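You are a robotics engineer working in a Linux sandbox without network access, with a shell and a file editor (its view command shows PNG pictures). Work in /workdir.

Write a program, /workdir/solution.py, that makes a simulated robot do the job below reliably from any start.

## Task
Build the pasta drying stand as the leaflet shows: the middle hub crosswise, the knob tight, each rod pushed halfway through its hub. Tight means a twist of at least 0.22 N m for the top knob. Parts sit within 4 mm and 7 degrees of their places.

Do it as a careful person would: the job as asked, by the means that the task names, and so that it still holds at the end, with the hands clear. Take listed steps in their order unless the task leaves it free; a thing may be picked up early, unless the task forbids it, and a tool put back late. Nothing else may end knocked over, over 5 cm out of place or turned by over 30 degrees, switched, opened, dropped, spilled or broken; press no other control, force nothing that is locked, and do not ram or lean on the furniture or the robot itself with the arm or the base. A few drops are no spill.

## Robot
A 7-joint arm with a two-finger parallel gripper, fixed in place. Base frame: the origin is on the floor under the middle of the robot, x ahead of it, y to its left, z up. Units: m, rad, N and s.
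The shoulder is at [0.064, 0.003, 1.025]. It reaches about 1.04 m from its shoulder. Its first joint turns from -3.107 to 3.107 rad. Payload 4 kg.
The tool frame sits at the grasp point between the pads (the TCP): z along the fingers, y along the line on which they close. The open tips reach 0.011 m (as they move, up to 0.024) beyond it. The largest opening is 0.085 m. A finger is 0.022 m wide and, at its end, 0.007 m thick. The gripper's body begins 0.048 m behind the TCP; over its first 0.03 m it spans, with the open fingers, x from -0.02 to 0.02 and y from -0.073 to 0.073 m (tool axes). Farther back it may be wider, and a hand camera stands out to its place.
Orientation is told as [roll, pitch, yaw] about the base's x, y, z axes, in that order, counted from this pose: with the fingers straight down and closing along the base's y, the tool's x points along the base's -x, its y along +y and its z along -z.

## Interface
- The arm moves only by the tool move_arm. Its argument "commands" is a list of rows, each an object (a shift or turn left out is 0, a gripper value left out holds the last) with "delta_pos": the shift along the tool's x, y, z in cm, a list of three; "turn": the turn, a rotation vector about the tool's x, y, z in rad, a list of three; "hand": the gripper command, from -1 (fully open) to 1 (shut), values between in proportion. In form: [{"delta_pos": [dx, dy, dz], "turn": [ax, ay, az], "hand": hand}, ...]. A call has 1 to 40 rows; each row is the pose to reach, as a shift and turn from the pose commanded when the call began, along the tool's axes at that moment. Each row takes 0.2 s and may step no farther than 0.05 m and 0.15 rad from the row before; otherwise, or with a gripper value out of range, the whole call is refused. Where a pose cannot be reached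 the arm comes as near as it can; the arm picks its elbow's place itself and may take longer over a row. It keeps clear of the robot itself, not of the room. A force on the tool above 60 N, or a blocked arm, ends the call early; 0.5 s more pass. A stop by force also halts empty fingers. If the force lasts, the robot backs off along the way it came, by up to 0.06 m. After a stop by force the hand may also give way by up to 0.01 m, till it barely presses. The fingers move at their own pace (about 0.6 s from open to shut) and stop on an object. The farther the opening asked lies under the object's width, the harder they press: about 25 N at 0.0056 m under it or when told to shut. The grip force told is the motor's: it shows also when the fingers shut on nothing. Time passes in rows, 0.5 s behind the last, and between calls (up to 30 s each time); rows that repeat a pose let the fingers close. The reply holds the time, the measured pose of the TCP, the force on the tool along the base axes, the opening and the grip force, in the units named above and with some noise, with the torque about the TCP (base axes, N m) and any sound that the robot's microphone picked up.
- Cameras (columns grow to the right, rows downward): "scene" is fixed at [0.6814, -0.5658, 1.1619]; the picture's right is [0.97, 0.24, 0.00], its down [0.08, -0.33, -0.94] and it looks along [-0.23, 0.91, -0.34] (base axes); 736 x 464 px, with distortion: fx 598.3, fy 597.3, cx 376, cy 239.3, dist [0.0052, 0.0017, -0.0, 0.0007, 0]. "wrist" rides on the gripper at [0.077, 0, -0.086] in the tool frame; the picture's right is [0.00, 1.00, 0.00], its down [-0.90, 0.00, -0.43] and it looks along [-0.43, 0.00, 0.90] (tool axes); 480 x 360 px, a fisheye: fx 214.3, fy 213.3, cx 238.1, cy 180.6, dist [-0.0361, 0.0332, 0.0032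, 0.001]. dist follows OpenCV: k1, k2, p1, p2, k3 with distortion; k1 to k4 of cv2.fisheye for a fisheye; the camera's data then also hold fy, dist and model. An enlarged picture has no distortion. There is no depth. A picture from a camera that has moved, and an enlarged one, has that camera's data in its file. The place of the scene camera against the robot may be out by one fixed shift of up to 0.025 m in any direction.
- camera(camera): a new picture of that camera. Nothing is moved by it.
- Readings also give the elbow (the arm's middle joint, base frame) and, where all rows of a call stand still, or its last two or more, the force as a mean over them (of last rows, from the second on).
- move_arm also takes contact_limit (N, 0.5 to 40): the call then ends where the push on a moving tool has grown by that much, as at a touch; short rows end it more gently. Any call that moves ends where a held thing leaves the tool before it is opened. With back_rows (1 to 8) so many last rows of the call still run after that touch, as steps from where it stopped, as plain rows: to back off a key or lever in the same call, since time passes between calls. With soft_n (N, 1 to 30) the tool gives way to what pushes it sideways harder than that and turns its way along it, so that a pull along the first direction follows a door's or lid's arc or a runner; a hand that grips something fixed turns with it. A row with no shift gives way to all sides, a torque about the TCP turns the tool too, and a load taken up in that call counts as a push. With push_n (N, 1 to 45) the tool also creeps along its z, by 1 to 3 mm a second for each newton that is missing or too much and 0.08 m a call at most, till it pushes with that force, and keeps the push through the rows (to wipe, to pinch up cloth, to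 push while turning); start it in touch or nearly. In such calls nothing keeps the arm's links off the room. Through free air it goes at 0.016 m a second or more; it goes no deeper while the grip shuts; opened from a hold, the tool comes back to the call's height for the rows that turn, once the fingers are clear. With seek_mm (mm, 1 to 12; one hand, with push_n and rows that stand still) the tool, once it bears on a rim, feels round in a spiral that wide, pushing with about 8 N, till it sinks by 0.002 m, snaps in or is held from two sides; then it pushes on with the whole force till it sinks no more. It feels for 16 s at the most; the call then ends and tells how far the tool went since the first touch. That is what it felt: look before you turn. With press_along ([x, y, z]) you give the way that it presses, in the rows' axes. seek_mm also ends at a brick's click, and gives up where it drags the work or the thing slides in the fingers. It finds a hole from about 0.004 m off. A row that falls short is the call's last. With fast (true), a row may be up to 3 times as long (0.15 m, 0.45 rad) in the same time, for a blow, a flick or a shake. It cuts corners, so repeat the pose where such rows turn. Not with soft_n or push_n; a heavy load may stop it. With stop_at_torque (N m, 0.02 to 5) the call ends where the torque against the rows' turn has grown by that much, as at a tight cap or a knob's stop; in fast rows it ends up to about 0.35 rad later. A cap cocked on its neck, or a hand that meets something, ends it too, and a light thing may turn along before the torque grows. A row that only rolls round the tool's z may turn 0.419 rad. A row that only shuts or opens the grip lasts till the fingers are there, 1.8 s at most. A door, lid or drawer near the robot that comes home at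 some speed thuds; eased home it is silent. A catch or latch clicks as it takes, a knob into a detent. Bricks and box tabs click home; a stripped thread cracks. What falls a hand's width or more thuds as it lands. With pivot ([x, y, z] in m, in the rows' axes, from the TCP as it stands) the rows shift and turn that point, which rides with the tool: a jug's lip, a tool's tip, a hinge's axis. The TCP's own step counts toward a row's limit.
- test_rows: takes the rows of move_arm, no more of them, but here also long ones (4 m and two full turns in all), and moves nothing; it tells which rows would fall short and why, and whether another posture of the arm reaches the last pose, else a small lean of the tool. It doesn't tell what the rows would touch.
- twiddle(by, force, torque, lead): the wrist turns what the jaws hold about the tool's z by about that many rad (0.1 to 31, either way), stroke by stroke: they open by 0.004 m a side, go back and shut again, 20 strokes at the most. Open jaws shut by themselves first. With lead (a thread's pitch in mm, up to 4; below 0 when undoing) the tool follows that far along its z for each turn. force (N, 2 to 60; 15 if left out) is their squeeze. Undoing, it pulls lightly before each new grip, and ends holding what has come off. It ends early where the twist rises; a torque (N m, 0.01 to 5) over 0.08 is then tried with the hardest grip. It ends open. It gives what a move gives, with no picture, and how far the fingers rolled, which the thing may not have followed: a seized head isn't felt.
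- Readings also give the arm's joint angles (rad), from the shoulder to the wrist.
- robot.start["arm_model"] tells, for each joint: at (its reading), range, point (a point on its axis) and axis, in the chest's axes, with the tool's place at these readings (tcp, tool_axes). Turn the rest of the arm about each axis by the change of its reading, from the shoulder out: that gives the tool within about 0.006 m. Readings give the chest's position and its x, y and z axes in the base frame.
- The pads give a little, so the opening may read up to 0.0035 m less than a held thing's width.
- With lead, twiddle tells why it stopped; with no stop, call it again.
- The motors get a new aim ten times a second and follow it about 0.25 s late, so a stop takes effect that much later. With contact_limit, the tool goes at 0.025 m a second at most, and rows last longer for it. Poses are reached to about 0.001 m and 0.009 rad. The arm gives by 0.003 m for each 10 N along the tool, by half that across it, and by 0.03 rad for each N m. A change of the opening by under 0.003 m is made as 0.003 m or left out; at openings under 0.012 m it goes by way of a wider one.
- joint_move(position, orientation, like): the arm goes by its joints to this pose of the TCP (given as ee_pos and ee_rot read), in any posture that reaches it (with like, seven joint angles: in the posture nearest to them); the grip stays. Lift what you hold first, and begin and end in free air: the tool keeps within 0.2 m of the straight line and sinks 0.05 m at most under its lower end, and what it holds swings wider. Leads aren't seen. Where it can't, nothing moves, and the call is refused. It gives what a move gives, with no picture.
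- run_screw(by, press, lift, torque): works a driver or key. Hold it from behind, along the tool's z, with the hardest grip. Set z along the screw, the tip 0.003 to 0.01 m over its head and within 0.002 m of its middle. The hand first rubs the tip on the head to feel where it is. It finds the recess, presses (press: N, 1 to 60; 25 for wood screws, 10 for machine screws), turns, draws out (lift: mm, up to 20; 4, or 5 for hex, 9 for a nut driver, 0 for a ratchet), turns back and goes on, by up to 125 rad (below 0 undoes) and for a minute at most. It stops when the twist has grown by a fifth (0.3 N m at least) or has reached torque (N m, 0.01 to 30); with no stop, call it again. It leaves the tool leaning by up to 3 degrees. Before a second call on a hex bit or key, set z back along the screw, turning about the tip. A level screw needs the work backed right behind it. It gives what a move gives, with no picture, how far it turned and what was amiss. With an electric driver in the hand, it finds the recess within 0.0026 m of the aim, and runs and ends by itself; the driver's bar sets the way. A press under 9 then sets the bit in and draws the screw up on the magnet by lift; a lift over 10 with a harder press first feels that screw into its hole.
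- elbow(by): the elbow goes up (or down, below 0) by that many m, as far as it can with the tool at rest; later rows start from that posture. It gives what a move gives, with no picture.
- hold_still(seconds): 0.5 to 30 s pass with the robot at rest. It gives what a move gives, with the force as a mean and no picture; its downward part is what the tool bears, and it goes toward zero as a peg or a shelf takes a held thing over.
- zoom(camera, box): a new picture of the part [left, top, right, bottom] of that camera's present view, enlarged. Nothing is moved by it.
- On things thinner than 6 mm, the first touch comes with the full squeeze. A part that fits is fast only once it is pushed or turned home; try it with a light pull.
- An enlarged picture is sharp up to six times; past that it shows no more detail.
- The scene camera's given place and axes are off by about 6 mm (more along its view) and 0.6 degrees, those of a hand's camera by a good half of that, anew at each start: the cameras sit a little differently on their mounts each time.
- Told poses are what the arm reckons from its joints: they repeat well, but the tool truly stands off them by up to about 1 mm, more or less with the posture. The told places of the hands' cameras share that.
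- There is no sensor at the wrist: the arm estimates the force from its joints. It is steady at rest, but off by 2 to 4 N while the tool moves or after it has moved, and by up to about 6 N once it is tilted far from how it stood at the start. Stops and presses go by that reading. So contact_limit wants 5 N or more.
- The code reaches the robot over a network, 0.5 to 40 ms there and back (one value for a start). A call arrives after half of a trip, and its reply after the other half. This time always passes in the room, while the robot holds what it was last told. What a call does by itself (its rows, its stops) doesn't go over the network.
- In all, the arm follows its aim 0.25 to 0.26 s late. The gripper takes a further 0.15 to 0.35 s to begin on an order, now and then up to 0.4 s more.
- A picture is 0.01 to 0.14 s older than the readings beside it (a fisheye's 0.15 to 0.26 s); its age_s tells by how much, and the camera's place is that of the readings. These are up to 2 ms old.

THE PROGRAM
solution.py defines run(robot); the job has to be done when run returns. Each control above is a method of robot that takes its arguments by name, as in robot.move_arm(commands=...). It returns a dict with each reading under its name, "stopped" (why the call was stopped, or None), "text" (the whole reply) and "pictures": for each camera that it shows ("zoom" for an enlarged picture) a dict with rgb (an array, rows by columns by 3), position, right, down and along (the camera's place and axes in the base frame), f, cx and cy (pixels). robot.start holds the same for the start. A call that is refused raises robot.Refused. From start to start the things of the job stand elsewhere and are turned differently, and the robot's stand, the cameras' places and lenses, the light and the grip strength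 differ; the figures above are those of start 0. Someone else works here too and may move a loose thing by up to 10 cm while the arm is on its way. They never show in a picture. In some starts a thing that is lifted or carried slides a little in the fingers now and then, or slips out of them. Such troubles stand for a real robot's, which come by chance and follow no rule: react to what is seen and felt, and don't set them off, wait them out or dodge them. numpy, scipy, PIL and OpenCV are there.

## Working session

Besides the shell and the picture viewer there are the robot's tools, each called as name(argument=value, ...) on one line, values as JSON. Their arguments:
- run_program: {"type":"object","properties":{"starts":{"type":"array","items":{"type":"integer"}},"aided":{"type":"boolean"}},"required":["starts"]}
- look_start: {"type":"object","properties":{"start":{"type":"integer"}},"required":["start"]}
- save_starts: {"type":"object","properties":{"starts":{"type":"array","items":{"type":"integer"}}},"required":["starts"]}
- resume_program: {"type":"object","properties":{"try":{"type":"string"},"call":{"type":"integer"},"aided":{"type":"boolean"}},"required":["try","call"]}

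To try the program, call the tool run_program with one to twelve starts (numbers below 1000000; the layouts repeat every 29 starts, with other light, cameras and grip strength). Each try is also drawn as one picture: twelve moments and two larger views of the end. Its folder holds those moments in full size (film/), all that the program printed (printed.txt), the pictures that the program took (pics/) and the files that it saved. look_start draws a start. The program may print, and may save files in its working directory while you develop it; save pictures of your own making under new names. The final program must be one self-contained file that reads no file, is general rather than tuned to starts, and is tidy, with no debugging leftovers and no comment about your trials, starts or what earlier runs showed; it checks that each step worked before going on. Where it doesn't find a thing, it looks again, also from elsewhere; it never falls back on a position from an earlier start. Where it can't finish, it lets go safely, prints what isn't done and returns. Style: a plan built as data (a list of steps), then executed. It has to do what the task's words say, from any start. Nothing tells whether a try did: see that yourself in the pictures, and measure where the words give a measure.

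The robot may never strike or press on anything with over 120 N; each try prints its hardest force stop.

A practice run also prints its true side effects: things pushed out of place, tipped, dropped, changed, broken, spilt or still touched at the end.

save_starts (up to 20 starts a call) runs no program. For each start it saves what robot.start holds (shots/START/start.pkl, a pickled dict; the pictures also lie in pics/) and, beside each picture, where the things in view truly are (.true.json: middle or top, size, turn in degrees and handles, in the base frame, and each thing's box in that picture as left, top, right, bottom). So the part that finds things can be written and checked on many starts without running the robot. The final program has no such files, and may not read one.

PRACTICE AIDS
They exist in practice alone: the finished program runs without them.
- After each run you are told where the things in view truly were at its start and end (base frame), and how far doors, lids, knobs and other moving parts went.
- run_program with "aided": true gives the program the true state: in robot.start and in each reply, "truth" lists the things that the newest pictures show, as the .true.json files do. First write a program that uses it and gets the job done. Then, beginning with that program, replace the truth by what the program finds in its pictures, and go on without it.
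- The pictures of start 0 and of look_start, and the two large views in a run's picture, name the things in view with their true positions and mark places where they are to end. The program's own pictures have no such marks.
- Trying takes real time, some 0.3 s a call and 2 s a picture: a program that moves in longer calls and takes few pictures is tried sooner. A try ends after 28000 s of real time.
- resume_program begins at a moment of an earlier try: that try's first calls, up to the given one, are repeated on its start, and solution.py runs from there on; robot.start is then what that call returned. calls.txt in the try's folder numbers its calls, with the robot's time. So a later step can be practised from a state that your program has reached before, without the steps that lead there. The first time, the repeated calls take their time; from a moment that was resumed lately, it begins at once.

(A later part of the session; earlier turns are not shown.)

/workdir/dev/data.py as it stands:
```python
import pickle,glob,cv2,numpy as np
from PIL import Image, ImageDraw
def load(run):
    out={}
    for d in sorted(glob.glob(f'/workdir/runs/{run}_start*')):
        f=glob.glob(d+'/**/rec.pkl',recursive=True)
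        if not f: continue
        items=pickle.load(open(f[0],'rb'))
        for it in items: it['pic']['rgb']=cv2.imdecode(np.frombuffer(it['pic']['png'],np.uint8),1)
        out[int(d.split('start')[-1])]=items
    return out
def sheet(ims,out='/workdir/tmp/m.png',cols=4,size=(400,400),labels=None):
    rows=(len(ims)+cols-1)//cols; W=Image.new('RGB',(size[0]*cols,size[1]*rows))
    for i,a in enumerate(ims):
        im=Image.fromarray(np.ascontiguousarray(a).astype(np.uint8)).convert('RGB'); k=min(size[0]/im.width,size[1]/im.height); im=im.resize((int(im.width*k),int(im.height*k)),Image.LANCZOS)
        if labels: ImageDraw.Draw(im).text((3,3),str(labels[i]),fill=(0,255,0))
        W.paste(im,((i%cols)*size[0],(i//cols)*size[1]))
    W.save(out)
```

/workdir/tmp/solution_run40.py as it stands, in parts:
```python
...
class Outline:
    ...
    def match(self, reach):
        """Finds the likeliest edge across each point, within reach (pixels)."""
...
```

```bash
cd /workdir && cat src/h_scout.py; cat dev/fake.py
```

```text
# ---------------------------------------------------------------- finding things

WORK_HEIGHT = 0.85
OVERHEAD = 0.125
LOOKING_DOWN = 0.44
DRIFT = 0.35
CALIBRATION = [(0.6, 0), (0, 0), (0.25, -2.1), (0.25, 0), (0.25, 2.1)]  # leans and wrist turns


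class Scout:
    """Moves about and looks, to keep the things of the room where they truly are."""

    def __init__(self, robot):
        self.robot, self.arm = robot, Arm(robot)
        self.camera, self.scene = Camera(robot, self.arm), SceneCamera(robot, self.arm)
        self.room = Room(self.arm)

    def mind_grip(self):
        """Raises Trouble if the held part has left the hand, which then opens."""
        arm, room = self.arm, self.room
        has_left = "left the tool" in (arm.stopped or "")
        if arm.stopped:
            arm.rest()
        if room.held and (has_left or arm.width < SIZE[room.held.kind].min() - 0.005):
            arm.open_to(np.abs(room.hold[1, :3]) @ SIZE[room.held.kind] + SLACK)
            room.held = None
            raise Trouble("the part slipped out of the fingers")

    def right_elbow(self):
        """Sets the elbow, which drifts aside as the tool moves, back on top.

        The tool swerves meanwhile; if that takes more room than there is, it is done higher up.
        """
        arm, room, here = self.arm, self.room, self.arm.pose
        if DRIFT < arm.drift < QUARTER and abs(arm.joints[1]) > 0.2:
            arm.read(self.robot.elbow(by=0.3))
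        swerve = 0.01 + 0.04 * min(arm.drift, 1.5) ** 2
        if arm.drift > DRIFT and room.gaps(arm.pose)[0] > swerve:
            arm.swing(arm.pose)
        elif arm.drift > 3 * DRIFT:
            high = np.r_[here[:2], arm.shoulder[2] + OVERHEAD, here[3:]]
            gaps = room.gaps(along_path([here, high], 0.012))
            if gaps.min() > 0.005 and gaps[-1] > swerve and arm.ease(high)[0] > -0.2:
                arm.follow([high])
                arm.swing(high)
                arm.follow([here])

    def go(self, pose):
        arm = self.arm
        self.mind_grip()
        for goal in along_path([arm.pose, *self.room.route(pose)], 0.16, 1.2)[1:]:
            self.right_elbow()
            arrived = arm.follow([goal])
            self.mind_grip()
            if not arrived or norm(arm.pose[:3] - goal[:3]) > 0.006:
                arm.barred.append(goal)
                raise Trouble("the hand did not get where it should")

    def sights(self, target, distance, slant, but=()):
        """Goes to one place after another that shows a target, at a slant from straight down."""
        arm, room, tried = self.arm, self.room, []
        poses = np.array([
            self.camera.pose_for(target, far * distance, heading, lean, slant + LOOKING_DOWN - lean)
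            for far, heading, lean in itertools.product(
                (1, 1.3, 1.7), arm.pose[3] + np.arange(16) * np.pi / 8, (0.2, LOOKING_DOWN, 0.75))
            if -0.15 < slant + LOOKING_DOWN - lean < 0.62])
        eyes = (tool_frame(poses) @ self.camera.mount)[:, :3, 3]
        free = (arm.ease(poses) > 0.05) & (room.gaps(poses) > 0.02)
        costs = [arm.effort(pose) + 6 * norm(eye - target) for pose, eye in zip(poses, eyes)]
        for index in np.argsort(costs):
            if (free[index] and all(abs(wrap(poses[index, 3] - heading)) > 0.9 for heading in tried)
                    and not any(thing.hides(target[None], eyes[index], 0.01)[0]
                                for thing in room.in_sight(room.held, *but))):
                tried.append(poses[index, 3])
                with contextlib.suppress(NoWay):
                    self.go(poses[index])
                    yield

    def overlook(self, azimuth):
        """Goes high up, from where the camera looks straight down on the work."""
        arm = self.arm
        pose = np.r_[arm.shoulder + 0.36 * toward(azimuth) + OVERHEAD * Z, azimuth, 0, LOOKING_DOWN]
        if self.room.tops:
            self.go(pose)
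        else:
            arm.shift(max(pose[2] - arm.pose[2], 0) * Z)
        if not arm.swing(pose):
            arm.follow([pose])

    def spot_foot(self):
        """Looks round for the foot, first where the scene camera looks."""
        eye, along = self.scene.place[:3, 3], self.scene.place[:3, 2]
        azimuth = self.arm.azimuth(eye + along * (WORK_HEIGHT - eye[2]) / min(along[2], -0.1))
        for turn in (0, 0.6, -0.6, 1.2, -1.2, 1.8, -1.8):
            self.overlook(azimuth + turn)
            view = self.camera.wide()
            foot, score = best_fit(spot_feet(view), view, [0.01, 0.01, 0.02, 0, 0, 0], reach=0.01)
            if score > 0.45:
                near = self.camera.close_up(foot.position + 0.1 * Z, 0.13)
                foot, score = best_fit(foot.spins(), near, [0.01, 0.01, 0.02, 0, 0, 0.1],
                                       reach=0.01)
            if score > 0.45:
                return foot, view
        raise Trouble("the foot is not to be seen")

    def calibrate(self):
        """Measures the foot, and with it the camera's place on the hand, from several sides."""
        arm, camera, foot = self.arm, self.camera, self.room.foot
        views = []
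        for lean, turn in CALIBRATION:
            aimed = np.r_[foot.position + STUD_TOP * Z, arm.azimuth(foot.position), 0, lean]
            pose = arm.pose_of(tool_frame(aimed) @ frame(-0.06 * Z, turn * Z))
            if arm.ease(pose)[0] > 0:
                self.go(pose)
                views.append(camera.close_up(foot.position + 0.04 * Z, 0.13))
        if len(views) < 2:
            raise Trouble("the foot is out of reach")
        adjust = partial(fit, foot, views, [0.01, 0.01, 0.01, 0, 0, 0.1],
                         mount_spread=[0.004] * 3 + [0.007] * 3)
        adjust(reach=0.015)
        foot.place = best_fit(foot.spins(), views[0], [0.002, 0.002, 0.002, 0, 0, 0.1])[0].place
        adjust(reach=0.008)
        score = adjust(reach=0.002)
        if score < 0.75:
            raise Trouble("the foot's outline does not fit")
        camera.mount = views[0].mount

    def calibrate_scene(self):
        """Measures the scene camera's place by the foot and the parts around it."""
        scene, room = self.scene, self.room
        view = scene.close_up(room.foot.corners, 0.05)
        for seen in likeliest([room.foot], view, grid(0.048, 0.003, view.place[:3, :2].T)):
            view.mount = inverse(view.tool) @ frame(room.foot.position - seen.position) @ view.place
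        adjust = partial(fit, room.foot, view, STILL, room.in_sight(),
                         mount_spread=[0.015] * 3 + [0.01] * 3)
        adjust(reach=0.006)
        if adjust(reach=0.003, landmarks=room.loose + room.stack) > 0.65:
            scene.mount, scene.is_calibrated = view.mount, True

    def find_stand(self):
        """Finds the foot, the board that it stands on and the leaflet."""
        room = self.room
        room.foot, view = self.spot_foot()
        room.leaflet = spot_leaflet(view, room.foot)[0]
        self.calibrate()
        view.mount = self.camera.mount
        for _ in itertools.chain([None], self.sights(room.foot.position, 0.5, 0.2, [room.foot])):
            view = view or self.camera.wide()
            leaflet, score = spot_leaflet(view, room.foot)
            room.leaflet = leaflet if score > 0.5 else None
            room.board, score = spot_board(view, room.foot, room.in_sight())
            if score > 0.5:
                room.tops = [room.board, Thing("table", room.board.place)]
                return
            view = None
        raise Trouble("the board is not to be seen")

    def spots(self, view, colour, hints):
        """Places near the board where a part of this colour may be, the likeliest first."""
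        room, level = self.room, self.room.foot.position[2]
        alike = [thing for thing in room.in_sight() if thing.solids[0].colour in (colour, "pale")
                 and (colour == "pale" or thing is not room.foot)]
        blobs = spot_blobs(view, colour, level + 0.022, alike)
        yield from [*hints, *filter(room.is_near_board, blobs)][:10]
        if colour == "pale" and room.missing("collar"):
            bores = spot_bores(view, level + 0.033, room.in_sight(room.foot))
            yield from itertools.islice(filter(room.is_near_board, bores), 4)

    def scan(self, hints=()):
        """Adds the missing parts that are to be seen from here, or at hints, to the loose ones."""
        room, camera = self.room, self.camera
        view = camera.wide()
        for colour, kinds in (("red", ("hub", "knob")), ("pale", ("collar",))):
            for spot in self.spots(view, colour, hints):
                wanted = [kind for kind in kinds if room.missing(kind)]
                if wanted and room.is_vacant(spot):
                    part, score = identify(camera.close_up(spot, 0.06), wanted, spot,
                                           room.rest_heights(spot), room.in_sight())
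                    if score > 0.7 and room.is_vacant(part.position):
                        room.loose.append(part)
        if room.missing("rod"):
            self.scan_rack(view)
        if room.missing("rod") and room.rack:
            self.scan_strays(view)

    def scan_rack(self, view):
        room = self.room
        for rod in spot_rods(view, room.foot.position[2] + RACK_HEIGHT, room.in_sight()):
            if (room.missing("rod") and room.is_over_board(rod) and self.measure_rod(rod, 5) > 0.85
                    and room.may_lie(rod, 0.003) and not room.is_astray(rod)):
                room.loose.append(rod)

    def scan_strays(self, view):
        """Finds rods that lie anyhow: each is guessed from here, then measured from other sides."""
        room, camera, others = self.room, self.camera, self.room.in_sight()
        heights = room.foot.position[2] + np.array([0.012, 0.07, 0.13, 0.19])
        choose = partial(best_fit, spread=[0.02] * 3 + [0.15] * 3, others=others)
        stripes = [rod for height in heights[::2] for rod in spot_rods(view, height, others)[:4]]
        suspects = []
        for stripe in stripes:
            near = camera.close_up(camera.rod_in_view(stripe), 0.06)
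            rod = choose(lookalikes(stripe, view.eye, heights), near)[0]
            rod, score = choose(rod.slides(0.006, 12), near)
            if score > 0.7 and room.may_lie(rod, 0.015) and shows_end(rod, near, others):
                suspects.append((score, rod, [near]))
        for _, rod, views in sorted(suspects, key=lambda suspect: -suspect[0]):
            for _ in itertools.islice(self.sights(rod.position, 0.35, 0.4), 2):
                views.append(camera.close_up(camera.rod_in_view(rod), 0.03))
                rod, score = choose(rod.slides(0.006, 3), views, reach=0.008)
            if len(views) > 1 and score > 0.7 and room.may_lie(rod, 0.004):
                room.settle(rod)
                room.loose.append(rod)
                return

    def search(self, kinds):
        """Looks from one place after another, till all parts of these kinds are known."""
        arm, room = self.arm, self.room
        spots = [placed(room.board.place, [x, y, 0])
                 for y in (0, 0.2, -0.2) for x in (-0.25, 0, 0.25)]
        spots[:3] = sorted(spots[:3], key=lambda spot: norm(spot - arm.pose[:3]))
        tours = [(self.sights(spot, 0.42, 0, room.in_sight()), ()) for spot in spots]
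        over_disc = room.foot.position + (DISC_TOP + 0.022) * Z
        round_foot = (self.sights(over_disc, 0.3, 0.35, room.in_sight()),
                      over_disc + circle(0.055, count=8))
        for tour, hints in tours[:3] + [round_foot] * 3 + tours[3:] + tours[:3]:
            if not any(map(room.missing, kinds)):
                return
            for _ in itertools.islice(tour, 1):
                self.scan(hints)

    def measure_rod(self, rod, slides=0):
        """Fits a rod of known height to what the camera sees of it; gives the score."""
        view = self.camera.close_up(self.camera.rod_in_view(rod), 0.02 + 0.006 * slides)
        choose = partial(best_fit, views=view, spread=[0, 0.005, 0.01, 0.03, 0, 0],
                         others=self.room.in_sight(rod), axes=rod.place[:3, :3], reach=0.005)
        best = choose([rod.moved(aside * rod.place[:3, 1], yaw * Z)
                       for aside in (-0.006, 0, 0.006) for yaw in (-0.025, 0, 0.025)])[0]
        best, score = choose(best.slides(0.006, slides))
        rod.place = best.place
        return score

    def measure_end(self, rod):
        """Slides a rod along itself till its nearest end in view fits; tells whether one does."""
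        others = self.room.in_sight(rod)
        ends = [end for end in rod.points_along(ROD_ENDS)
                if self.camera.shows(end + np.outer([-0.015, 0, 0.015], rod.axis), others).all()]
        if not ends:
            return False
        view = self.camera.close_up(min(ends, key=lambda end: norm(end - self.arm.pose[:3])), 0.025)
        best, score = best_fit(rod.slides(0.004, 4), view, [0.0005, 0.003, 0.003, 0, 0, 0], others,
                               axes=rod.place[:3, :3], reach=0.003)
        if score > 0.7:
            rod.place = rod.moved(rod.axis * ((best.position - rod.position) @ rod.axis)).place
        return score > 0.7

    def look_again(self, part):
        """Measures a loose part anew; forgets it, and looks round, if it is no longer there."""
        room = self.room
        is_loose = part in room.loose
        if part.kind == "rod":
            found = self.measure_rod(part) > 0.7
            if found:
                self.measure_end(part)
        else:
            view = self.camera.close_up(part.position, 0.06)
            found = fit(part, view, [0.003, 0.003, 0.001, 0, 0, 0.1], room.in_sight(part)) > 0.78
            if not found:
                other, score = identify(view, [part.kind], part.position,
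                                        room.rest_heights(part.position), room.in_sight(part))
                found = score > 0.68
                part.place = other.place if found else part.place
        if not found:
            room.forget(part)
        if not found and is_loose:
            self.scan()
            self.search([part.kind])
        return found

    def measure_stand(self):
        """Corrects the stand's place by a look at the top of its post."""
        room = self.room
        foot, others = room.foot.moved(), room.in_sight(room.foot)
        view = self.camera.close_up(foot.position + POST_TOP * Z, 0.02)
        if fit(foot, view, [0.002, 0.002, 0, 0, 0, 0.05], others, reach=0.003) < 0.6:
            raise StandMoved
        room.move_stand(foot.place)

    def find_stand_again(self):
        """Looks from above for the foot; the highest hub, or else the post, tells its heading."""
        room, camera = self.room, self.camera
        mark = [room.foot, *(part for part in room.stack if part.kind == "hub")][-1]
        for _ in itertools.islice(self.sights(room.foot.position, 0.45, 0, room.in_sight()), 4):
            view, others = camera.wide(), [room.held] if room.held else []
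            foot, score = best_fit(likeliest([room.foot], view, grid(0.13, 0.005), others), view,
                                   [0.01, 0.01, 0, 0, 0, 0], others, reach=0.01)
            if score > 0.4:
                room.move_stand(foot.place)
                guesses = [mark.moved(turn=yaw * Z) for yaw in np.arange(-4, 5) * 0.17]
                found, score = best_fit(guesses, camera.close_up(mark.corners, 0.02),
                                        [0.003, 0.003, 0, 0, 0, 0.1], room.in_sight(mark))
                if score > 0.55:
                    return room.move_stand(found.place @ inverse(mark.place) @ room.foot.place)
# kinematic dry run of the planner on the true layouts
import sys, json, pickle, time
exec(open('/workdir/dev/lib.py').read())
exec(open('/workdir/dev/kin.py').read())
class Fake:
    class Refused(Exception): pass
    def __init__(s, n):
        s.start = pickle.load(open(f'/workdir/shots/{n}/start.pkl','rb')); s.arm = Arm(s); s.place = s.arm.place; s.width = 0.085; s.rows = 0; s.job = None
        s.K = Kin(s.start); s.q = s.K.ik(s.place, s.arm.joints); s.q3 = 0; s.short = 0; s.swings = []; s.lim = 9
    def reply(s, stopped=None):
        return {'ee_pos': s.place[:3,3], 'ee_rot': Rotation.from_matrix(s.place[:3,:3] @ READING_ZERO).as_euler('xyz'), 'grip_width': s.width, 'joint angles': s.q.copy(), 'stopped': stopped}
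    def move_arm(s, commands, **k):
        base = s.place; prev = np.eye(4)
        for c in commands:
            st = frame(np.array(c.get('delta_pos', [0,0,0]))/100, c.get('turn', [0,0,0])); d = inverse(prev) @ st
            assert norm(d[:3,3]) <= 0.05 and norm(turn_of(d)) <= 0.15, d
            q = s.K.ik(base @ prev @ frame(d[:3,3]/2, turn_of(d)/2), s.q, 2); q = s.K.ik(base @ st, q, 2); prev = st
            m = np.minimum(q - s.K.lim[:,0], s.K.lim[:,1] - q)
            if s.swings: s.lim = min(s.lim, m.min()); s.q3 = max(s.q3, abs(q[2]))
            if m.min() < -0.03: s.short += 1; print('  short', q, tool_pose(base@st)); break
            s.q = q; s.place = base @ st; s.rows += 1
            if 'hand' in c: s.width = (1 - c['hand']) * 0.0425 or s.job.next_width
        return s.reply()
    def hold_still(s, seconds): return s.reply()
    def joint_move(s, position, orientation, like):
        s.place = frame(position, Rotation.from_euler('xyz', orientation).as_matrix() @ READING_ZERO); q = s.K.ik(s.place, like, 6)
        d = max(norm(placed(s.K.fk(x)[0], [[0,0,0],[.16,0,0],[-.12,0,0]]) - placed(s.place, [[0,0,0],[.16,0,0],[-.12,0,0]])).max() for x in np.linspace(s.q, q, 7)[1:])
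        s.swings.append('%.1f:%d/%d' % (s.q[2], 1000*d, 1000*min(9, s.job.room.gaps(s.job.arm.pose)[0] if s.job.room.foot else 9))); s.q = q
        return s.reply()
    def elbow(s, by):
        top = s.arm.posture(s.place[None])[1][0][2]; s.nel += 1
        for _ in range(80):
            F, pts, axs = s.K.fk(s.q)
            if pts[3][2] > top - 0.006: break
            J = np.vstack([np.cross(axs, F[:3,3]-pts).T, axs.T]); n = np.linalg.svd(J)[2][-1]
            q = max((s.K.ik(s.place, s.q + k*n, 1) for k in (0.05, -0.05)), key=lambda q: s.K.fk(q)[1][3][2])
            if s.K.fk(q)[1][3][2] < pts[3][2]: break
            s.q = q
        return s.reply()
    nel = 0
    def twiddle(s, **k): s.width = 0.054; return s.reply('torque')
class Dry(Job):
    def find_stand(s):
        r = s.room; T = s.T; s.overlook(0.8)
        r.foot = true_things(T, 'foot')[0]; yaw = heading_of(r.foot.place[:3,0]); yaw += round((s.arm.azimuth(r.foot.position) - yaw) / QUARTER) * QUARTER
        r.foot.place = frame(r.foot.position, yaw*Z)
        rods = true_things(T, 'rod'); u = toward(-np.pi/4); c = np.mean([x.position for x in rods], 0)
        b = c - 0.27*u; b[2] = 0.752; r.board = Thing('board', frame(b, -np.pi/4*Z)); r.tops = [r.board, Thing('table', r.board.place)]
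        v = toward(np.pi/4); l = b + 0.165*v + LEAF*u; l[2] = 0.7455
        r.leaflet = Thing('leaflet', frame(l, -np.pi/4*Z) @ frame(turn=-0.523*X))
        tops, r.tops = r.tops, []
        for lean, turn in CALIBRATION:
            pose = s.arm.pose_of(tool_frame(np.r_[r.foot.position + STUD_TOP * Z, s.arm.azimuth(r.foot.position), 0, lean]) @ frame(-0.06 * Z, turn * Z))
            if s.arm.ease(pose)[0] > 0: s.go(pose)
        r.tops = tops; s.n = 0; s.scan = lambda: None
        lengthwise = [placed(r.board.place, [x, 0, 0]) for x in (-0.25, 0, 0.25)]
        for spot in sorted(lengthwise, key=lambda spot: norm(spot - s.arm.pose[:3])): next(s.sights(spot, 0.42, 0, r.in_sight()))
        r.loose = [t for t in true_things(T) if t.kind in ('collar','hub','knob')] + [Thing('rod', rod_frame(x.position, v)) for x in rods]
    def search(s, kinds): pass
    def look_again(s, part): return True
    def close_on(s, g):
        s.next_width = g.width; s.out.append('%s[%d,%d,w%d,d%d%s]' % (g.part.kind[0], np.degrees(g.pose[3]), np.degrees(g.pose[5]), g.width*1000, round(norm(g.hold[:3,3])*1000), '')); Job.close_on(s, g)
    def measure_hold(s, *a): pass
    measure_rod_hold = calibrate_scene = measure_hold
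    def measure_stand(s): pass
    def measure_hub(s, level): return s.room.stack[level].moved()
    def measure_end(s, rod): return True
    def knob_gap(s): return 0
    def has_entered(s, *a): return True
    def set_down(s, *a): s.out.append('SETDOWN'); Job.set_down(s, *a)
    def is_seated(s, level):
        next(s.sights(s.room.stack[level].position, 0.2, 0.6, s.room.in_sight())); return True
    def release(s, *a, **k):
        s.out.append('>(%d,%d,%d)' % tuple(np.degrees(s.arm.pose[3:]))); return Job.release(s, *a, **k)
TRIES = 2; LEAF = 0.0; QUIET = int(__import__("os").environ.get("Q",1))
PLAN = [p._replace(check=getattr(Dry, p.check.__name__)) for p in PLAN]
if __name__ == '__main__':
  for n in map(int, sys.argv[1:]):
    f = Fake(n); j = f.job = Dry(f); j.out = []; j.T = json.load(open(f'/workdir/shots/{n}/pics/000_scene.true.json'))['things']; t = time.time()
    ok = all(j.carry_out(step) or print('FAILED', step.what) for step in PLAN)
    print(n, ok, f.rows, '%.0fs' % (time.time() - t), 'q3 %.2f lim %.2f short %d el %d' % (f.q3, f.lim, f.short, f.nel), ' '.join(f.swings[1:]), '' if QUIET else ' '.join(j.out).replace(' >', '>') if len(sys.argv) < 5 or not ok else (len(j.out), j.out.count('SETDOWN'), [o for o in j.out if o[0]=='r' and ',25,' not in o and ',26,' not in o or o[0]=='>' and ',0,' not in o]), flush=True)
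```

```bash
cd /workdir && ls runs | tail -20; ls runs/041_start327; sed -n 235,275p runs/041_start327/calls.txt | cut -c1-200; cat dev/trace.py
```

```text
040_start1044
040_start1045
040_start1046
040_start1047
040_start1048
040_start1049
040_start1050
040_start1051
041_start1023
041_start1045
041_start317
041_start318
041_start319
041_start320
041_start321
041_start322
041_start327
041_start341
041_start349
041_start356
calls.txt
film
film.png
log.txt
pics
printed.txt
q.txt
solution.py
views.pkl
235 336.9 s move_arm
236 338.0 s move_arm
237 339.3 s move_arm
238 351.6 s move_arm
239 352.8 s elbow
240 355.3 s move_arm
241 358.0 s move_arm
242 360.5 s move_arm
243 363.0 s move_arm
244 365.6 s move_arm
245 366.6 s hold_still
246 366.6 s zoom
247 375.0 s elbow
248 375.9 s move_arm
249 378.8 s move_arm
250 380.4 s move_arm
251 381.7 s move_arm
252 384.8 s move_arm
253 386.9 s elbow
254 389.7 s move_arm
255 391.5 s elbow
256 394.1 s move_arm
257 395.6 s elbow
258 398.1 s move_arm
259 398.9 s elbow
260 400.2 s move_arm
261 401.0 s move_arm
262 402.0 s hold_still
263 402.0 s zoom
264 405.2 s move_arm
265 406.5 s move_arm
266 407.7 s move_arm
267 408.7 s hold_still
268 408.7 s zoom
269 412.2 s move_arm
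270 413.2 s hold_still
271 413.2 s zoom
272 416.1 s move_arm
273 417.1 s hold_still
274 417.1 s zoom
275 420.0 s move_arm


# ---- dev tracing
import pickle as _pickle, time as _time, traceback as _tb, sys as _sys
np.set_printoptions(precision=1, suppress=True, linewidth=200)
_L = open('log.txt', 'w'); _Q = open('q.txt', 'w'); _S = dict(t=0, n=0, depth=0, truth=None, job=None, views=[], t0=_time.time(), quiet=0)
_NAMES = {'marble foot': 'foot', 'collar': 'collar', 'hub': 'hub', 'top knob': 'knob', 'drying rod': 'rod'}
def _log(*a): print('%6.1f #%d %s' % (_S['t'], _S['n'], ' ' * _S['depth']), *a, file=_L, flush=True)
def _err(thing):
    T = [t for t in _S['truth'] or [] if _NAMES.get(t['name']) == thing.kind]
    if not T: return ''
    c = lambda t: np.array(t['centre']) - (0.138 * Z if thing.kind == 'foot' else 0)
    t = min(T, key=lambda t: norm(c(t) - thing.position))
    extra = ''
    if thing.kind == 'rod' and 'foot_top_z' in t:
        lo, hi = t['foot_top_z']; ends = sorted(thing.position[2] + s * 0.14 * thing.axis[2] for s in (-1, 1))
        extra = ' ends %s' % (np.array([ends[0] - lo - 0.005, ends[1] - hi + 0.005]) * 1000)
    return 'err %s tilt %s' % ((thing.position - c(t)) * 1000, t['tilt']) + extra
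class _Robot:
    def __init__(s, r): s.r, s.start, s.Refused = r, r.start, r.Refused
    def __getattr__(s, name):
        def call(**kw):
            _S['n'] += 1; r = getattr(s.r, name)(**kw); _S['t'] = r.get('t', _S['t'])
            if r.get('truth'): _S['truth'] = r['truth']
            if r.get('stopped') or r.get('heard') or name == 'twiddle':
                _log('!!', name, (r.get('stopped') or '').replace('the force on the tool changed by as much as was asked', 'CONTACT').split(';')[0], r.get('heard'), r.get('ee_pos'), r.get('grip_width'), r.get('fingers rolled', ''), r.get('joint angles') if name == 'twiddle' else '')
            if name in ('move_arm', 'joint_move', 'elbow', 'twiddle'):
                print(_S['n'], name, len(kw.get('commands', ())), r.get('ee_pos'), r.get('joint angles'), r.get('contact_force'), r.get('grip_width'), [l for l in r['text'].split('\n') if 'out of reach' in l], file=_Q, flush=True)
            if name in ('camera', 'zoom'): _S['pic'] = list(r['pictures'].values())[0]
            return r
        return call
def _wrap(cls, name, show=lambda a: ''):
    f = getattr(cls, name)
    def g(self, *a, **k):
        _log(name, show(a)); _S['depth'] += 1
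        try: return f(self, *a, **k)
        except Trouble as e:
            if not getattr(e, 'seen', 0): _log('TROUBLE', e); e.seen = 1
            raise
        finally: _S['depth'] -= 1
    setattr(cls, name, g)
_P = lambda p: '%s %s' % (np.round(p[:3] * 1000).astype(int), np.round(np.degrees(p[3:])).astype(int))
_wrap(Scout, 'go', lambda a: _P(a[0]))
_wrap(Job, 'carry_out', lambda a: '===== %s (real %d)' % (a[0].what, _time.time() - _S['t0']))
_wrap(Hand, 'close_on', lambda a: '%s %s w %.3f cost %.2f' % (a[0].part.kind, _P(a[0].pose), a[0].width, a[0].cost))
for _n in _TRACED: _wrap(next(c for c in (Scout, Hand, Job) if _n in c.__dict__), _n)
def _keep(f):
    def g(self, *a):
        v = f(self, *a); p = dict(_S['pic']); p['png'] = cv2.imencode('.jpg', p.pop('rgb'), [1, 96])[1].tobytes(); v.number = len(_S['views']); _S['view'] = v
        _S['views'].append(dict(name=self.name, pic=p, place=v.tool.copy(), mount=v.mount.copy(), width=v.width, truth=_S['truth'], n=_S['n'], fits=[]))
        return v
    return g
Camera.wide, Camera.close_up = _keep(Camera.wide), _keep(Camera.close_up)
def _note(what, thing, first, view, score, others):
    view = np.atleast_1d(view)[-1]
    _log('%s v%d %s %.2f' % (what, view.number, thing.kind, score), thing.position * 1000, 'moved', (thing.position - first[:3, 3]) * 1000,
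         np.degrees(turn_of(thing.place @ inverse(first))), _err(thing))
    _S['views'][view.number]['fits'].append(dict(kind=thing.kind, place=thing.place.copy(), first=first, score=score, mount=view.mount.copy(), others=[(o.kind, o.place.copy()) for o in others]))
_fit, _best_fit, _identify = fit, best_fit, identify
def fit(thing, views, spread, others=(), *a, **k):
    first = thing.place.copy(); score = _fit(thing, views, spread, others, *a, **k)
    _S.setdefault('fits', []).append((thing.position.copy(), score))
    if not _S['quiet']: _note('fit', thing, first, views, score, others)
    return score
def best_fit(guesses, views, spread, others=(), **k):
    view = views
    first = guesses[len(guesses) // 2].place.copy() if guesses else None
    _S['quiet'] += 1; thing, score = _best_fit(guesses, view, spread, others, **k); _S['quiet'] -= 1
    if thing and not _S['quiet']: _note('best/%d' % len(guesses), thing, first, view, score, others)
    return thing, score
def identify(view, kinds, position, heights, others):
    _S['quiet'] += 1; thing, score = _identify(view, kinds, position, heights, others); _S['quiet'] -= 1
    if thing: _note('identify', thing, frame(position), view, score, others)
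    return thing, score
_mh = Hand.measure_hold
def _mh2(self):
    self.room.in_sight(); first = self.arm.place @ self.room.hold; _S['quiet'] += 1; _S['fits'] = []
    try: _mh(self)
    finally: _S['quiet'] -= 1
    t = Thing(self.room.held.kind, self.arm.place @ self.room.hold)
    _note('hold', t, first, _S['view'], min(_S['fits'], key=lambda f: norm(f[0] - t.position))[1], self.room.in_sight(self.room.held))
Hand.measure_hold = _mh2
_run = run
def run(robot):
    try: _run(_Robot(robot))
    except Exception: _log(_tb.format_exc()); print(_tb.format_exc()[-600:])
    finally: _pickle.dump(_S['views'], open('views.pkl', 'wb')); _log('real', _time.time() - _S['t0'])
```

```bash
cd /workdir && awk '$1>=215 && $1<=275' runs/041_start327/q.txt | cut -c1-220; grep -n "#2[2-6][0-9] " runs/041_start327/log.txt | cut -c1-200 | head -80
```

```text
215 move_arm 4 [0.4179, 0.235, 1.0539] [0.326, 0.099, -0.113, 1.792, -0.232, 0.979, 0.738] [-0.1, 0.6, -0.4] 0.0545 []
216 move_arm 5 [0.3765, 0.1626, 0.9882] [0.024, 0.005, 0.138, 2.391, -1.117, 0.78, 2.028] [-0.2, 0.9, -0.5] 0.0545 []
219 move_arm 2 [0.3763, 0.1629, 0.9882] [0.026, 0.005, 0.136, 2.391, -1.115, 0.78, 2.025] [-0.5, 1.2, -0.5] 0.0545 []
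220 move_arm 6 [0.3051, 0.2807, 0.9334] [0.41, 0.11, -0.169, 2.335, -0.84, 0.438, 1.468] [0.3, 0.5, -0.8] 0.0545 []
221 move_arm 6 [0.2353, 0.3971, 0.8769] [1.018, 0.379, -0.044, 2.072, -0.281, 0.456, 0.747] [-0.1, -0.2, -0.6] 0.0545 []
222 move_arm 6 [0.2939, 0.5007, 0.8777] [1.138, 0.696, 0.047, 1.41, -0.079, 0.998, 0.759] [0.6, 0.4, -0.2] 0.0545 []
223 move_arm 6 [0.354, 0.6042, 0.8764] [1.192, 1.194, 0.082, 0.372, 0.066, 1.688, 0.911] [0.5, 0.1, -0.1] 0.0545 []
224 move_arm 3 [0.355, 0.604, 0.8237] [1.194, 1.211, 0.077, 0.501, 0.07, 1.541, 0.895] [-0.4, 0.3, -0.8] 0.0545 []
227 move_arm 2 [0.355, 0.6038, 0.8223] [1.194, 1.211, 0.077, 0.504, 0.07, 1.538, 0.895] [-0.9, 0.2, -0.1] 0.0545 []
228 move_arm 11 [0.3598, 0.5952, 0.7692] [1.185, 1.239, 0.072, 0.614, 0.073, 1.403, 0.883] [-0.3, 0.1, 1.9] 0.0545 []
229 move_arm 1 [0.3599, 0.5948, 0.7687] [1.185, 1.243, 0.072, 0.609, 0.073, 1.407, 0.883] [0.9, 0.3, -0.4] 0.036 []
230 move_arm 4 [0.3549, 0.6033, 0.8226] [1.192, 1.218, 0.068, 0.487, 0.075, 1.553, 0.887] [0.1, 0.3, -0.6] 0.036 []
233 move_arm 11 [0.2901, 0.5751, 0.8163] [1.22, 1.1, 0.178, 0.784, -0.208, 1.452, -0.194] [0.0, 0.3, 0.3] 0.036 []
234 move_arm 11 [0.2239, 0.5466, 0.8104] [1.349, 0.874, 0.33, 1.344, -0.515, 1.044, -1.127] [-0.2, -0.6, -0.7] 0.036 []
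235 move_arm 12 [0.2236, 0.5456, 0.7802] [1.351, 0.92, 0.333, 1.367, -0.552, 0.99, -1.1] [-0.7, 1.8, 0.3] 0.036 []
236 move_arm 1 [0.2236, 0.5456, 0.7802] [1.353, 0.92, 0.333, 1.367, -0.55, 0.99, -1.1] [-0.9, 1.8, 0.6] 0.0505 []
237 move_arm 4 [0.2343, 0.5427, 0.8345] [1.34, 0.843, 0.353, 1.326, -0.51, 1.1, -1.129] [-0.4, -0.4, -0.8] 0.0505 []
238 move_arm 1 [0.2339, 0.5425, 0.834] [1.342, 0.845, 0.353, 1.325, -0.51, 1.1, -1.129] [-0.2, -0.5, -1.0] 0.0445 []
239 elbow 0 [0.2339, 0.5428, 0.8343] [1.257, 0.831, 0.192, 1.319, -0.38, 1.063, -1.218] [0.2, 0.3, -0.1] 0.0445 ['out of reach, approached as far as the arm can: row 1']
240 move_arm 10 [0.2283, 0.5341, 0.8317] [1.178, 0.977, -0.01, 1.025, -0.141, 1.391, -0.487] [-0.8, -0.2, 0.1] 0.0445 []
241 move_arm 10 [0.2231, 0.5259, 0.83] [1.29, 1.086, -0.105, 0.84, 0.185, 1.614, 0.211] [-0.8, 0.5, -0.5] 0.0445 []
242 move_arm 10 [0.2189, 0.5167, 0.8273] [1.419, 0.949, -0.178, 1.213, 0.572, 1.33, 0.749] [0.2, -0.1, -0.1] 0.0445 []
243 move_arm 10 [0.2124, 0.5085, 0.8254] [1.464, 0.728, -0.192, 1.833, 1.159, 0.77, 0.939] [1.6, -0.2, 0.3] 0.0445 []
244 move_arm 10 [0.2075, 0.4997, 0.8231] [0.949, 0.691, -0.459, 2.264, 2.66, 0.539, 0.588] [-0.3, 0.8, -1.1] 0.0445 []
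247 elbow 0 [0.2079, 0.4995, 0.8228] [1.042, 0.663, -0.328, 2.267, 2.787, 0.504, 0.429] [0.6, -0.2, -0.5] 0.0445 ['out of reach, approached as far as the arm can: row 1']
248 move_arm 2 [0.2089, 0.5006, 0.8225] [1.014, 0.674, -0.365, 2.264, 2.754, 0.511, 0.475] [0.2, 0.4, -0.5] 0.0445 []
249 move_arm 11 [0.2188, 0.5333, 0.7801] [1.028, 0.82, -0.353, 2.157, 2.772, 0.553, 0.494] [-0.9, -0.2, -0.2] 0.0445 []
250 move_arm 1 [0.2188, 0.5338, 0.7813] [1.035, 0.813, -0.347, 2.152, 2.759, 0.538, 0.501] [0.2, 1.3, 1.7] 0.026 []
251 move_arm 4 [0.2193, 0.5338, 0.8259] [1.045, 0.682, -0.326, 2.145, 2.688, 0.403, 0.539] [-0.6, 0.1, -1.7] 0.026 []
252 move_arm 11 [0.2434, 0.4934, 0.865] [2.138, 0.885, 1.22, 1.852, 2.272, -0.696, -0.14] [-0.9, 1.4, -1.1] 0.026 []
253 elbow 0 [0.2434, 0.4937, 0.865] [1.915, 0.668, 0.756, 1.845, 2.906, -0.494, -0.686] [-0.3, -0.1, -0.1] 0.026 ['out of reach, approached as far as the arm can: row 1']
255 move_arm 11 [0.2667, 0.4533, 0.9064] [1.847, 0.778, 1.063, 1.564, 2.599, -1.147, -1.084] [-0.3, 0.6, -0.5] 0.026 []
256 elbow 0 [0.2667, 0.4534, 0.9064] [1.559, 0.613, 0.501, 1.553, 3.018, -1.031, -1.44] [0.3, 0.7, -0.7] 0.026 ['out of reach, approached as far as the arm can: row 1']
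258 move_arm 10 [0.291, 0.4127, 0.9462] [1.552, 0.531, 0.829, 1.651, 2.62, -1.129, -1.754] [0.9, 1.4, 0.5] 0.026 []
259 elbow 0 [0.2912, 0.4131, 0.9466] [1.312, 0.459, 0.443, 1.639, 2.829, -1.056, -1.943] [-1.7, -0.8, -1.1] 0.026 ['out of reach, approached as far as the arm can: row 1']
261 move_arm 10 [0.315, 0.3737, 0.9866] [1.47, 0.206, 0.665, 1.937, 2.789, -0.731, -2.609] [1.1, -0.6, -0.3] 0.026 []
262 elbow 0 [0.315, 0.3739, 0.9865] [1.47, 0.208, 0.663, 1.937, 2.789, -0.731, -2.608] [0.4, -0.2, -1.0] 0.026 ['out of reach, approached as far as the arm can: row 1']
264 move_arm 11 [0.3224, 0.3598, 0.9999] [1.768, 0.131, 0.894, 2.028, 2.998, -0.597, -3.079] [0.8, -0.1, 0.1] 0.026 ["out of reach, approached as far as the arm can: row 4 (row 4: the arm would meet the robot's body; sho
266 move_arm 9 [0.3225, 0.36, 0.9999] [1.766, 0.131, 0.892, 2.026, 2.995, -0.599, -3.075] [0.3, -0.6, -0.3] 0.026 ["out of reach, approached as far as the arm can: row 1 (row 1: the arm would meet the robot's body; short
270 move_arm 8 [0.3225, 0.3599, 0.9999] [1.766, 0.131, 0.892, 2.026, 2.995, -0.599, -3.075] [0.6, -0.4, -0.4] 0.026 ["out of reach, approached as far as the arm can: row 1 (row 1: the arm would meet the robot's body; sho
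272 move_arm 3 [0.323, 0.3598, 1.0547] [2.274, 0.098, 1.429, 1.906, 3.014, -0.787, -3.074] [-1.0, 1.0, -1.7] 0.026 []
273 move_arm 9 [0.327, 0.3527, 1.0568] [2.478, 0.23, 1.738, 1.943, 2.864, -0.77, -3.065] [-0.2, 0.9, -1.2] 0.026 ["out of reach, approached as far as the arm can: row 3 (row 3: the arm would meet the robot's body; short 
184: 313.3 #224    look_again 
185: 314.3 #226     fit v78 collar 0.97 [361.3 592.1 752.7] moved [ 0.9 -0.9  0.3] [ 0.  -0.  -0.3] err [ 0.3 -0.9 -0.3] tilt 90
186: 314.3 #226    go [355 603 823] [118   0 -10]
187: 316.5 #227    close_on collar [360 595 768] [118   0 -10] w 0.036 cost 1.15
188: 322.3 #230    set_down 
189: 322.3 #230     measure_hold 
190: 323.3 #232     hold v79 collar 0.92 [356.  601.5 807.9] moved [-0.2  0.9  1.3] [ 0.6  0.2 -0.1] err [ 0.  -0.5 -0.1] tilt 89
191: 323.3 #232     go [224 546 810] [-16   0 -11]
192: 336.9 #235     release 
193: 339.3 #237    search 
194: 351.6 #238    go [208 500 823] [253   0 -40]
195: 365.6 #244    look_again 
196: 366.6 #246     fit v80 collar 0.79 [222.7 546.3 765.1] moved [ 1.1  0.1 -0.6] [ 0. -0. -0.] err [ 0.7 -0.7  0.1] tilt 90
197: 366.6 #246    go [209 500 822] [253   0 -40]
198: 375.9 #248    close_on collar [219 534 780] [253   0 -40] w 0.026 cost 2.05
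199: 381.7 #251   go [ 363  293 1067] [-29   0  50]
200: 400.2 #264    TROUBLE the hand did not get where it should
201: 400.2 #264   fetch 
202: 400.2 #264   go [ 363  293 1067] [-29   0  50]
203: 401.0 #266    TROUBLE the hand did not get where it should
204: 401.0 #266   set_down 
205: 401.0 #266    measure_hold 
206: 402.0 #268    hold v81 collar 0.93 [328.3 366.6 982.1] moved [-0.1 -0.3  0.9] [ 0.1 -0.1 -0.1] err [-0.7 -0.4  0.1] tilt 25
207: 402.0 #268    go [237 600 813] [165   0  50]
```

```bash
cd /workdir && cat dev/kin.py; cat dev/lib.py | head -60; cat tmp/chk40.py
```

```text
class Kin:
    def __init__(s,start):
        m=start['arm_model']; s.q0=np.array(m['at']); s.lim=np.array(m['range']); s.pt=np.array(m['point'])+start['chest position']; s.ax=np.array(m['axis']); s.ax/=np.linalg.norm(s.ax,axis=1)[:,None]
        s.p0=np.array(m['tcp'])+start['chest position']; s.R0=np.array(m['tool_axes']).T
    def fk(s,q):
        R=np.eye(3); t=np.zeros(3); pts=[];axs=[]
        Rs=Rotation.from_rotvec(s.ax*(q-s.q0)[:,None]).as_matrix()
        for i in range(7):
            pts.append(R@s.pt[i]+t); axs.append(R@s.ax[i])
            Ri=Rs[i]; t=t+R@(s.pt[i]-Ri@s.pt[i]); R=R@Ri
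        return frame(R@s.p0+t,R@s.R0),np.array(pts),np.array(axs)
    def ik(s,place,q,it=3,W=np.ones(7)):
        q=np.array(q,float)
        for k in range(it):
            F,pts,axs=s.fk(q); e=np.r_[place[:3,3]-F[:3,3],turn_of(place@inverse(F))]
            J=np.vstack([np.cross(axs,F[:3,3]-pts).T,axs.T])*W; dq=W*(J.T@np.linalg.solve(J@J.T+1e-5*np.eye(6),e))
            q+=dq*min(1,0.4/max(1e-9,np.abs(dq).max()))
        return q
import sys,glob; sys.path.insert(0,'/workdir/dev')
from data import *
import time
exec(''.join(open(f).read() for f in sorted(glob.glob('/workdir/src/[a-z]_*.py'))))
np.set_printoptions(precision=2,suppress=True,linewidth=200)
MOUNT0=frame((0.077,0,-0.086),Rotation.from_matrix(np.array([[0,1,0],[-.9028,0,-.43],[-.43,0,.9028]]).T).as_matrix())
def mkview(it,mount=MOUNT0,told='tcp'):
    p=it['pic']
    tool=it['place'] if told=='tcp' else frame(p['position'],Rotation.from_matrix(np.c_[p['right'],p['down'],p['along']]).as_matrix())@inverse(MOUNT0)
    return View(p,tool,mount,it['width'])
def draw(view,things,others=(),k=1):
    im=cv2.resize(np.clip(view.rgb,0,255).astype(np.uint8),None,fx=k,fy=k,interpolation=cv2.INTER_CUBIC)
    for t in things:
        o=Outline(t,view,others)
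        if len(o.points)==0: continue
        o.match(2)
        for p,w,d in zip(o.pixels,o.weights,o.offsets):
            cv2.circle(im,tuple(np.round(((p+.5)*k-.5)*16).astype(int).tolist()),16,(0,255,0) if w>.3 and abs(d)<1.2 else (0,0,255),-1,cv2.LINE_AA,4)
    return im
NAMES={'marble foot':'foot','collar':'collar','hub':'hub','top knob':'knob','drying rod':'rod'}
def true_things(truth,kind=None):
    out=[]
    for t in truth:
        k=NAMES.get(t['name'])
        if k is None or (kind and k!=kind): continue
        c=np.array(t['centre'],float); R=Rotation.from_euler('ZX',[t['yaw'],t['tilt']],degrees=True).as_matrix()
        if k=='foot': c[2]-=0.138
        out.append(Thing(k,frame(c,R)))
    return out

def views(run):
    V=pickle.load(open(glob.glob(f'/workdir/runs/{run}/views.pkl')[0],'rb'))
    for it in V: it['pic']['rgb']=cv2.imdecode(np.frombuffer(it['pic']['png'],np.uint8),1)
    return V
def vw(it,k=-1): return View(it['pic'],it['place'],it['fits'][k]['mount'] if it['fits'] else it['mount'],it['width'])
def things_of(f): return Thing(f['kind'],f['place'].copy()),[Thing(k,p) for k,p in f['others']]
def show(V,ids,k=-1,cols=4,size=(400,400),raw=False):
    ims=[];lab=[]
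    for i in ids:
        i,kk=(i if isinstance(i,tuple) else (i,k)); it=V[i]; v=vw(it,kk)
        if it['fits'] and not raw: t,o=things_of(it['fits'][kk]); ims.append(draw(v,[t],o)); lab.append('v%d %s %.2f'%(i,t.kind,it['fits'][kk]['score']))
        else: ims.append(it['pic']['rgb']); lab.append('v%d'%i)
    sheet(ims,cols=cols,size=size,labels=lab)

def rebuild(run,V,i,k=-1):
    """A Job whose room is as at view i."""
    n=int(run.split('start')[1])%29
    class R:
        class Refused(Exception): pass
        start=pickle.load(open(f'/workdir/shots/{n}/start.pkl','rb'))
    job=Job(R); room=job.room; job.arm.place=V[i]['place']; job.arm.pose=job.arm.pose_of(V[i]['place']); job.arm.width=V[i]['width']
    t,o=things_of(V[i]['fits'][k])
    room.foot=next(x for x in o if x.kind=='foot'); room.leaflet=next((x for x in o if x.kind=='leaflet'),None)
    on=lambda x: norm((x.position-room.foot.position)[:2])<0.03 and x.position[2]>0.82
    room.stack=[x for x in o if x.kind in('collar','hub','knob') and on(x)]
    room.rods={j:x for j,x in enumerate(o) if x.kind=='rod' and on(x)}
    room.loose=[x for x in o if x.kind in COUNT and not on(x)]
    room.board=[things_of(f)[0] for it in V for f in it['fits'] if f['kind']=='board'][-1]; room.tops=[room.board,Thing('table',room.board.place)]
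    T=json.load(open(f'/workdir/shots/{n}/pics/000_scene.true.json'))['things']
    room.rack=[rod_frame(x.position,toward(np.pi/4)) for x in true_things(T,'rod')]
import numpy as np
# start: foot(x,y,yaw), blocks(kind,x,y,z,yaw), rods(x,y,z,yaw), knob
D = {
1040: ((.323,.427,-122), "c .322 .427 .904 58;h .323 .427 .872 -31;c .322 .427 .968 147;h .323 .427 1.0 -33;c .323 .427 .84 -123;h .322 .427 .936 -122;r .305 .437 .871 -31;r .34 .416 .871 -32;r .333 .444 .935 58;r .312 .41 .935 58;r .306 .438 .999 -33;r .34 .415 .999 -33;k .323 .427 1.031 0"),
1041: ((.371,.428,0), "c .372 .428 .84 90;h .372 .428 .936 -179;c .372 .428 .904 1;h .372 .428 .872 -90;c .372 .428 .968 180;h .372 .427 1.0 89;r .371 .448 .871 -89;r .372 .408 .871 -90;r .392 .428 .935 1;r .352 .427 .935 1;r .371 .447 .999 -91;r .37 .407 .999 -91;k .371 .428 1.031 0"),
1042: ((.29,.339,-50), "c .29 .339 .904 40;h .29 .339 .936 -140;c .289 .339 .84 -140;h .29 .339 .872 129;c .289 .339 .968 129;h .289 .339 1.0 130;r .277 .354 .871 -51;r .303 .324 .871 -51;r .304 .352 .935 40;r .273 .326 .935 40;r .276 .354 .999 -49;r .301 .324 .999 -50;k .29 .339 1.031 0"),
1043: ((.381,.38,54), "c .381 .38 .84 55;h .381 .38 .936 54;c .38 .38 .968 144;h .38 .38 .872 -37;c .38 .38 .904 54;h .381 .38 1.0 -36;r .364 .393 .871 -37;r .396 .368 .871 -38;r .393 .397 .935 53;r .369 .364 .935 53;r .397 .37 .999 -36;r .364 .391 .999 -36;k .381 .38 1.031 0"),
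1044: ((.475,.255,-44), "c .475 .254 .84 -43;h .475 .254 .872 -44;c .475 .255 .904 -44;h .475 .254 .936 -134;c .475 .254 .968 -134;h .475 .255 1.0 -44;r .46 .268 .871 -44;r .489 .24 .871 -44;r .488 .269 .935 -134;r .462 .239 .935 46;r .489 .24 .999 -45;r .46 .268 .999 -43;k .475 .255 1.031 0"),
1045: ((.402,.373,-126), "c .402 .373 .904 144;h .403 .372 .936 -127;c .402 .373 .84 50;h .402 .372 .872 -37;c .402 .373 .968 -36;h .403 .373 1.0 144;r .387 .385 .871 -37;r .419 .36 .871 -36;r .415 .387 .935 53;r .391 .356 .935 54;r .386 .385 .999 -36;r .42 .362 .999 -36;k .402 .373 1.031 0"),
1046: ((.466,.326,-134), "c .467 .326 .968 45;h .466 .326 .936 -135;c .466 .325 .84 45;h .466 .325 .872 -45;c .466 .326 .904 -45;h .466 .326 1.0 -45;r .452 .338 .871 -45;r .48 .31 .871 -45;r .48 .34 .935 -135;r .452 .312 .935 45;r .48 .311 .999 -45;r .452 .34 .999 -44;k .466 .326 1.031 0"),
1047: ((.489,.304,-139), "c .49 .304 .84 41;h .49 .305 .872 -48;c .489 .304 .904 -144;h .489 .304 .936 -144;c .489 .304 .968 -50;h .49 .305 1.0 131;r .476 .319 .871 -48;r .503 .29 .871 -49;r .505 .316 .935 36;r .473 .292 .935 37;r .476 .319 .999 -49;r .502 .289 .999 -49;k .489 .304 1.031 0"),
1048: ((.484,.487,38), "c .484 .488 .84 -50;h .484 .488 .936 39;c .484 .488 .904 -51;h .484 .487 .872 -51;c .484 .488 .968 -52;h .485 .487 1.0 128;r .47 .502 .871 -50;r .496 .472 .871 -52;r .501 .5 .935 39;r .47 .475 .935 39;r .472 .504 .999 -52;r .495 .471 .999 -53;k .484 .487 1.031 0"),
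1049: ((.364,.424,178), "c .364 .424 .968 88;h .363 .423 .936 -92;c .364 .424 .84 178;h .364 .423 .872 177;c .364 .424 .904 -93;h .364 .423 1.0 177;r .384 .423 .871 -2;r .344 .425 .871 -3;r .364 .443 .935 -92;r .363 .403 .935 -92;r .344 .425 .999 -2;r .383 .424 .999 -3;k .364 .424 1.031 0"),
1050: ((.482,.235,137), "c .482 .236 .84 -43;h .481 .235 .936 -134;c .481 .235 .904 -134;h .481 .235 .872 -45;c .481 .236 .968 137;h .482 .236 1.0 137;r .467 .249 .871 -45;r .495 .22 .871 -45;r .495 .25 .935 -133;r .467 .222 .935 46;r .496 .222 .999 -43;r .466 .25 .999 -43;k .482 .235 1.031 0"),
1051: ((.476,.417,-156), "c .476 .416 .84 27;h .476 .417 .936 -157;c .475 .417 .968 113;h .477 .416 .872 -66;c .476 .417 .904 -155;h .476 .416 1.0 -66;r .468 .435 .871 -66;r .484 .398 .871 -66;r .494 .426 .935 23;r .457 .41 .935 23;r .467 .434 .999 -66;r .484 .398 .999 -66;k .476 .417 1.031 0"),
}
def check(D):
  wrap = lambda a, p: (a + p/2) % p - p/2
  for s, ((fx, fy, fa), txt) in D.items():
    P = [(t.split()[0], *map(float, t.split()[1:])) for t in txt.split(';')]
    low = next(p for p in P if p[0]=='h' and p[3] < .9); base = low[4] - wrap(low[4]-fa, 90)
    worst = [0, 0]
    for k, x, y, z, a in P:
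        zs = dict(c=[.84,.904,.968], h=[.872,.936,1.0], r=[.872,.936,1.0], k=[1.031])[k]; i = int(np.argmin(np.abs(np.array(zs)-z)))
        want = base + 90*(i == 1); u = np.array([np.cos(np.radians(want)), np.sin(np.radians(want))]); d = np.array([x-fx, y-fy])
        if k == 'r': d = d - np.sign(d@u)*0.02*u
        e = np.linalg.norm([*d, z-zs[i]])*1000; da = 0 if k=='k' else abs(wrap(a-want, 90 if k=='c' else 180))
        worst = [max(worst[0], e), max(worst[1], da)]
    print(s, len(P), 'worst %.1f mm %.0f deg' % tuple(worst))
if __name__ == '__main__': check(D)
```

```bash
cd /workdir && cat > tmp/q5.py <<'EOF'
import glob,re,numpy as np,ast
for f in sorted(glob.glob('runs/0[34]*/q.txt')):
    rows=[]
    for l in open(f):
        m=re.match(r'(\d+) (\w+) \d+ (\[.*?\]) (\[.*?\])',l)
        if m: rows.append((int(m[1]),ast.literal_eval(m[4])))
    if not rows: continue
    q=np.array([r[1] for r in rows]); n=np.array([r[0] for r in rows])
    big=np.abs(q[:,4])>1.8
    if big.any() or q[:,5].min()<0:
        st=int(f.split('start')[1].split('/')[0])
        print(f.split('/')[1], st%29, 'max q5 %.2f'%np.abs(q[:,4]).max(), 'min q6 %.2f'%q[:,5].min(), 'n big',big.sum(), [(int(a),round(b[4],1),round(b[5],1)) for a,b in zip(n[big|(q[:,5]<0)],q[big|(q[:,5]<0)].tolist())][:8])
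print(len(glob.glob('runs/0[34]*/q.txt')))
EOF
python3 tmp/q5.py | cut -c1-230
```

```text
030_start25 25 max q5 1.13 min q6 -0.07 n big 0 [(405, -0.9, -0.1), (406, -0.9, -0.1)]
032_start71 13 max q5 2.63 min q6 -0.58 n big 6 [(295, -1.0, -0.6), (298, -0.2, -0.3), (299, -0.2, -0.3), (300, -0.4, -0.3), (301, -0.4, -0.3), (302, -0.4, -0.2), (305, -0.3, -0.1), (306, -0.3, -0.1)]
033_start59 1 max q5 1.93 min q6 0.07 n big 4 [(400, -1.9, 0.4), (401, -1.9, 0.4), (428, -1.9, 0.4), (429, -1.9, 0.4)]
033_start68 10 max q5 1.86 min q6 0.06 n big 1 [(321, 1.9, 0.9)]
034_start24 24 max q5 1.87 min q6 0.14 n big 1 [(91, 1.9, 0.3)]
035_start207 4 max q5 1.74 min q6 -0.09 n big 0 [(153, 0.4, -0.0), (156, 0.4, -0.0), (157, -1.2, -0.1)]
036_start207 4 max q5 1.75 min q6 -0.08 n big 0 [(170, 0.6, -0.0), (173, 0.6, -0.0), (174, -1.1, -0.1)]
036_start236 4 max q5 1.81 min q6 -0.09 n big 1 [(180, 0.3, -0.0), (183, 0.3, -0.0), (184, -1.1, -0.1), (186, 1.8, 0.2)]
036_start265 4 max q5 2.11 min q6 -0.02 n big 5 [(176, 0.6, -0.0), (179, 0.6, -0.0), (180, 0.4, -0.0), (246, 2.0, 0.4), (249, 2.0, 0.4), (250, 2.1, 0.4), (251, 2.1, 0.4), (252, 1.9, 0.3)]
039_start1032 17 max q5 1.25 min q6 -0.03 n big 0 [(86, -0.5, -0.0), (87, -0.5, -0.0)]
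039_start315 25 max q5 1.36 min q6 -0.12 n big 0 [(439, -1.2, -0.1), (440, -1.2, -0.1)]
041_start327 8 max q5 3.02 min q6 -1.15 n big 23 [(244, 2.7, 0.5), (247, 2.8, 0.5), (248, 2.8, 0.5), (249, 2.8, 0.6), (250, 2.8, 0.5), (251, 2.7, 0.4), (252, 2.3, -0.7), (253, 2.9, -0.5)]
041_start356 8 max q5 2.85 min q6 0.03 n big 8 [(244, 2.8, 0.5), (252, -2.7, 0.5), (255, -2.9, 0.5), (256, -2.8, 0.5), (257, -2.8, 0.5), (258, -2.8, 0.5), (259, -2.7, 0.4), (260, -2.4, 0.3)]
84
```

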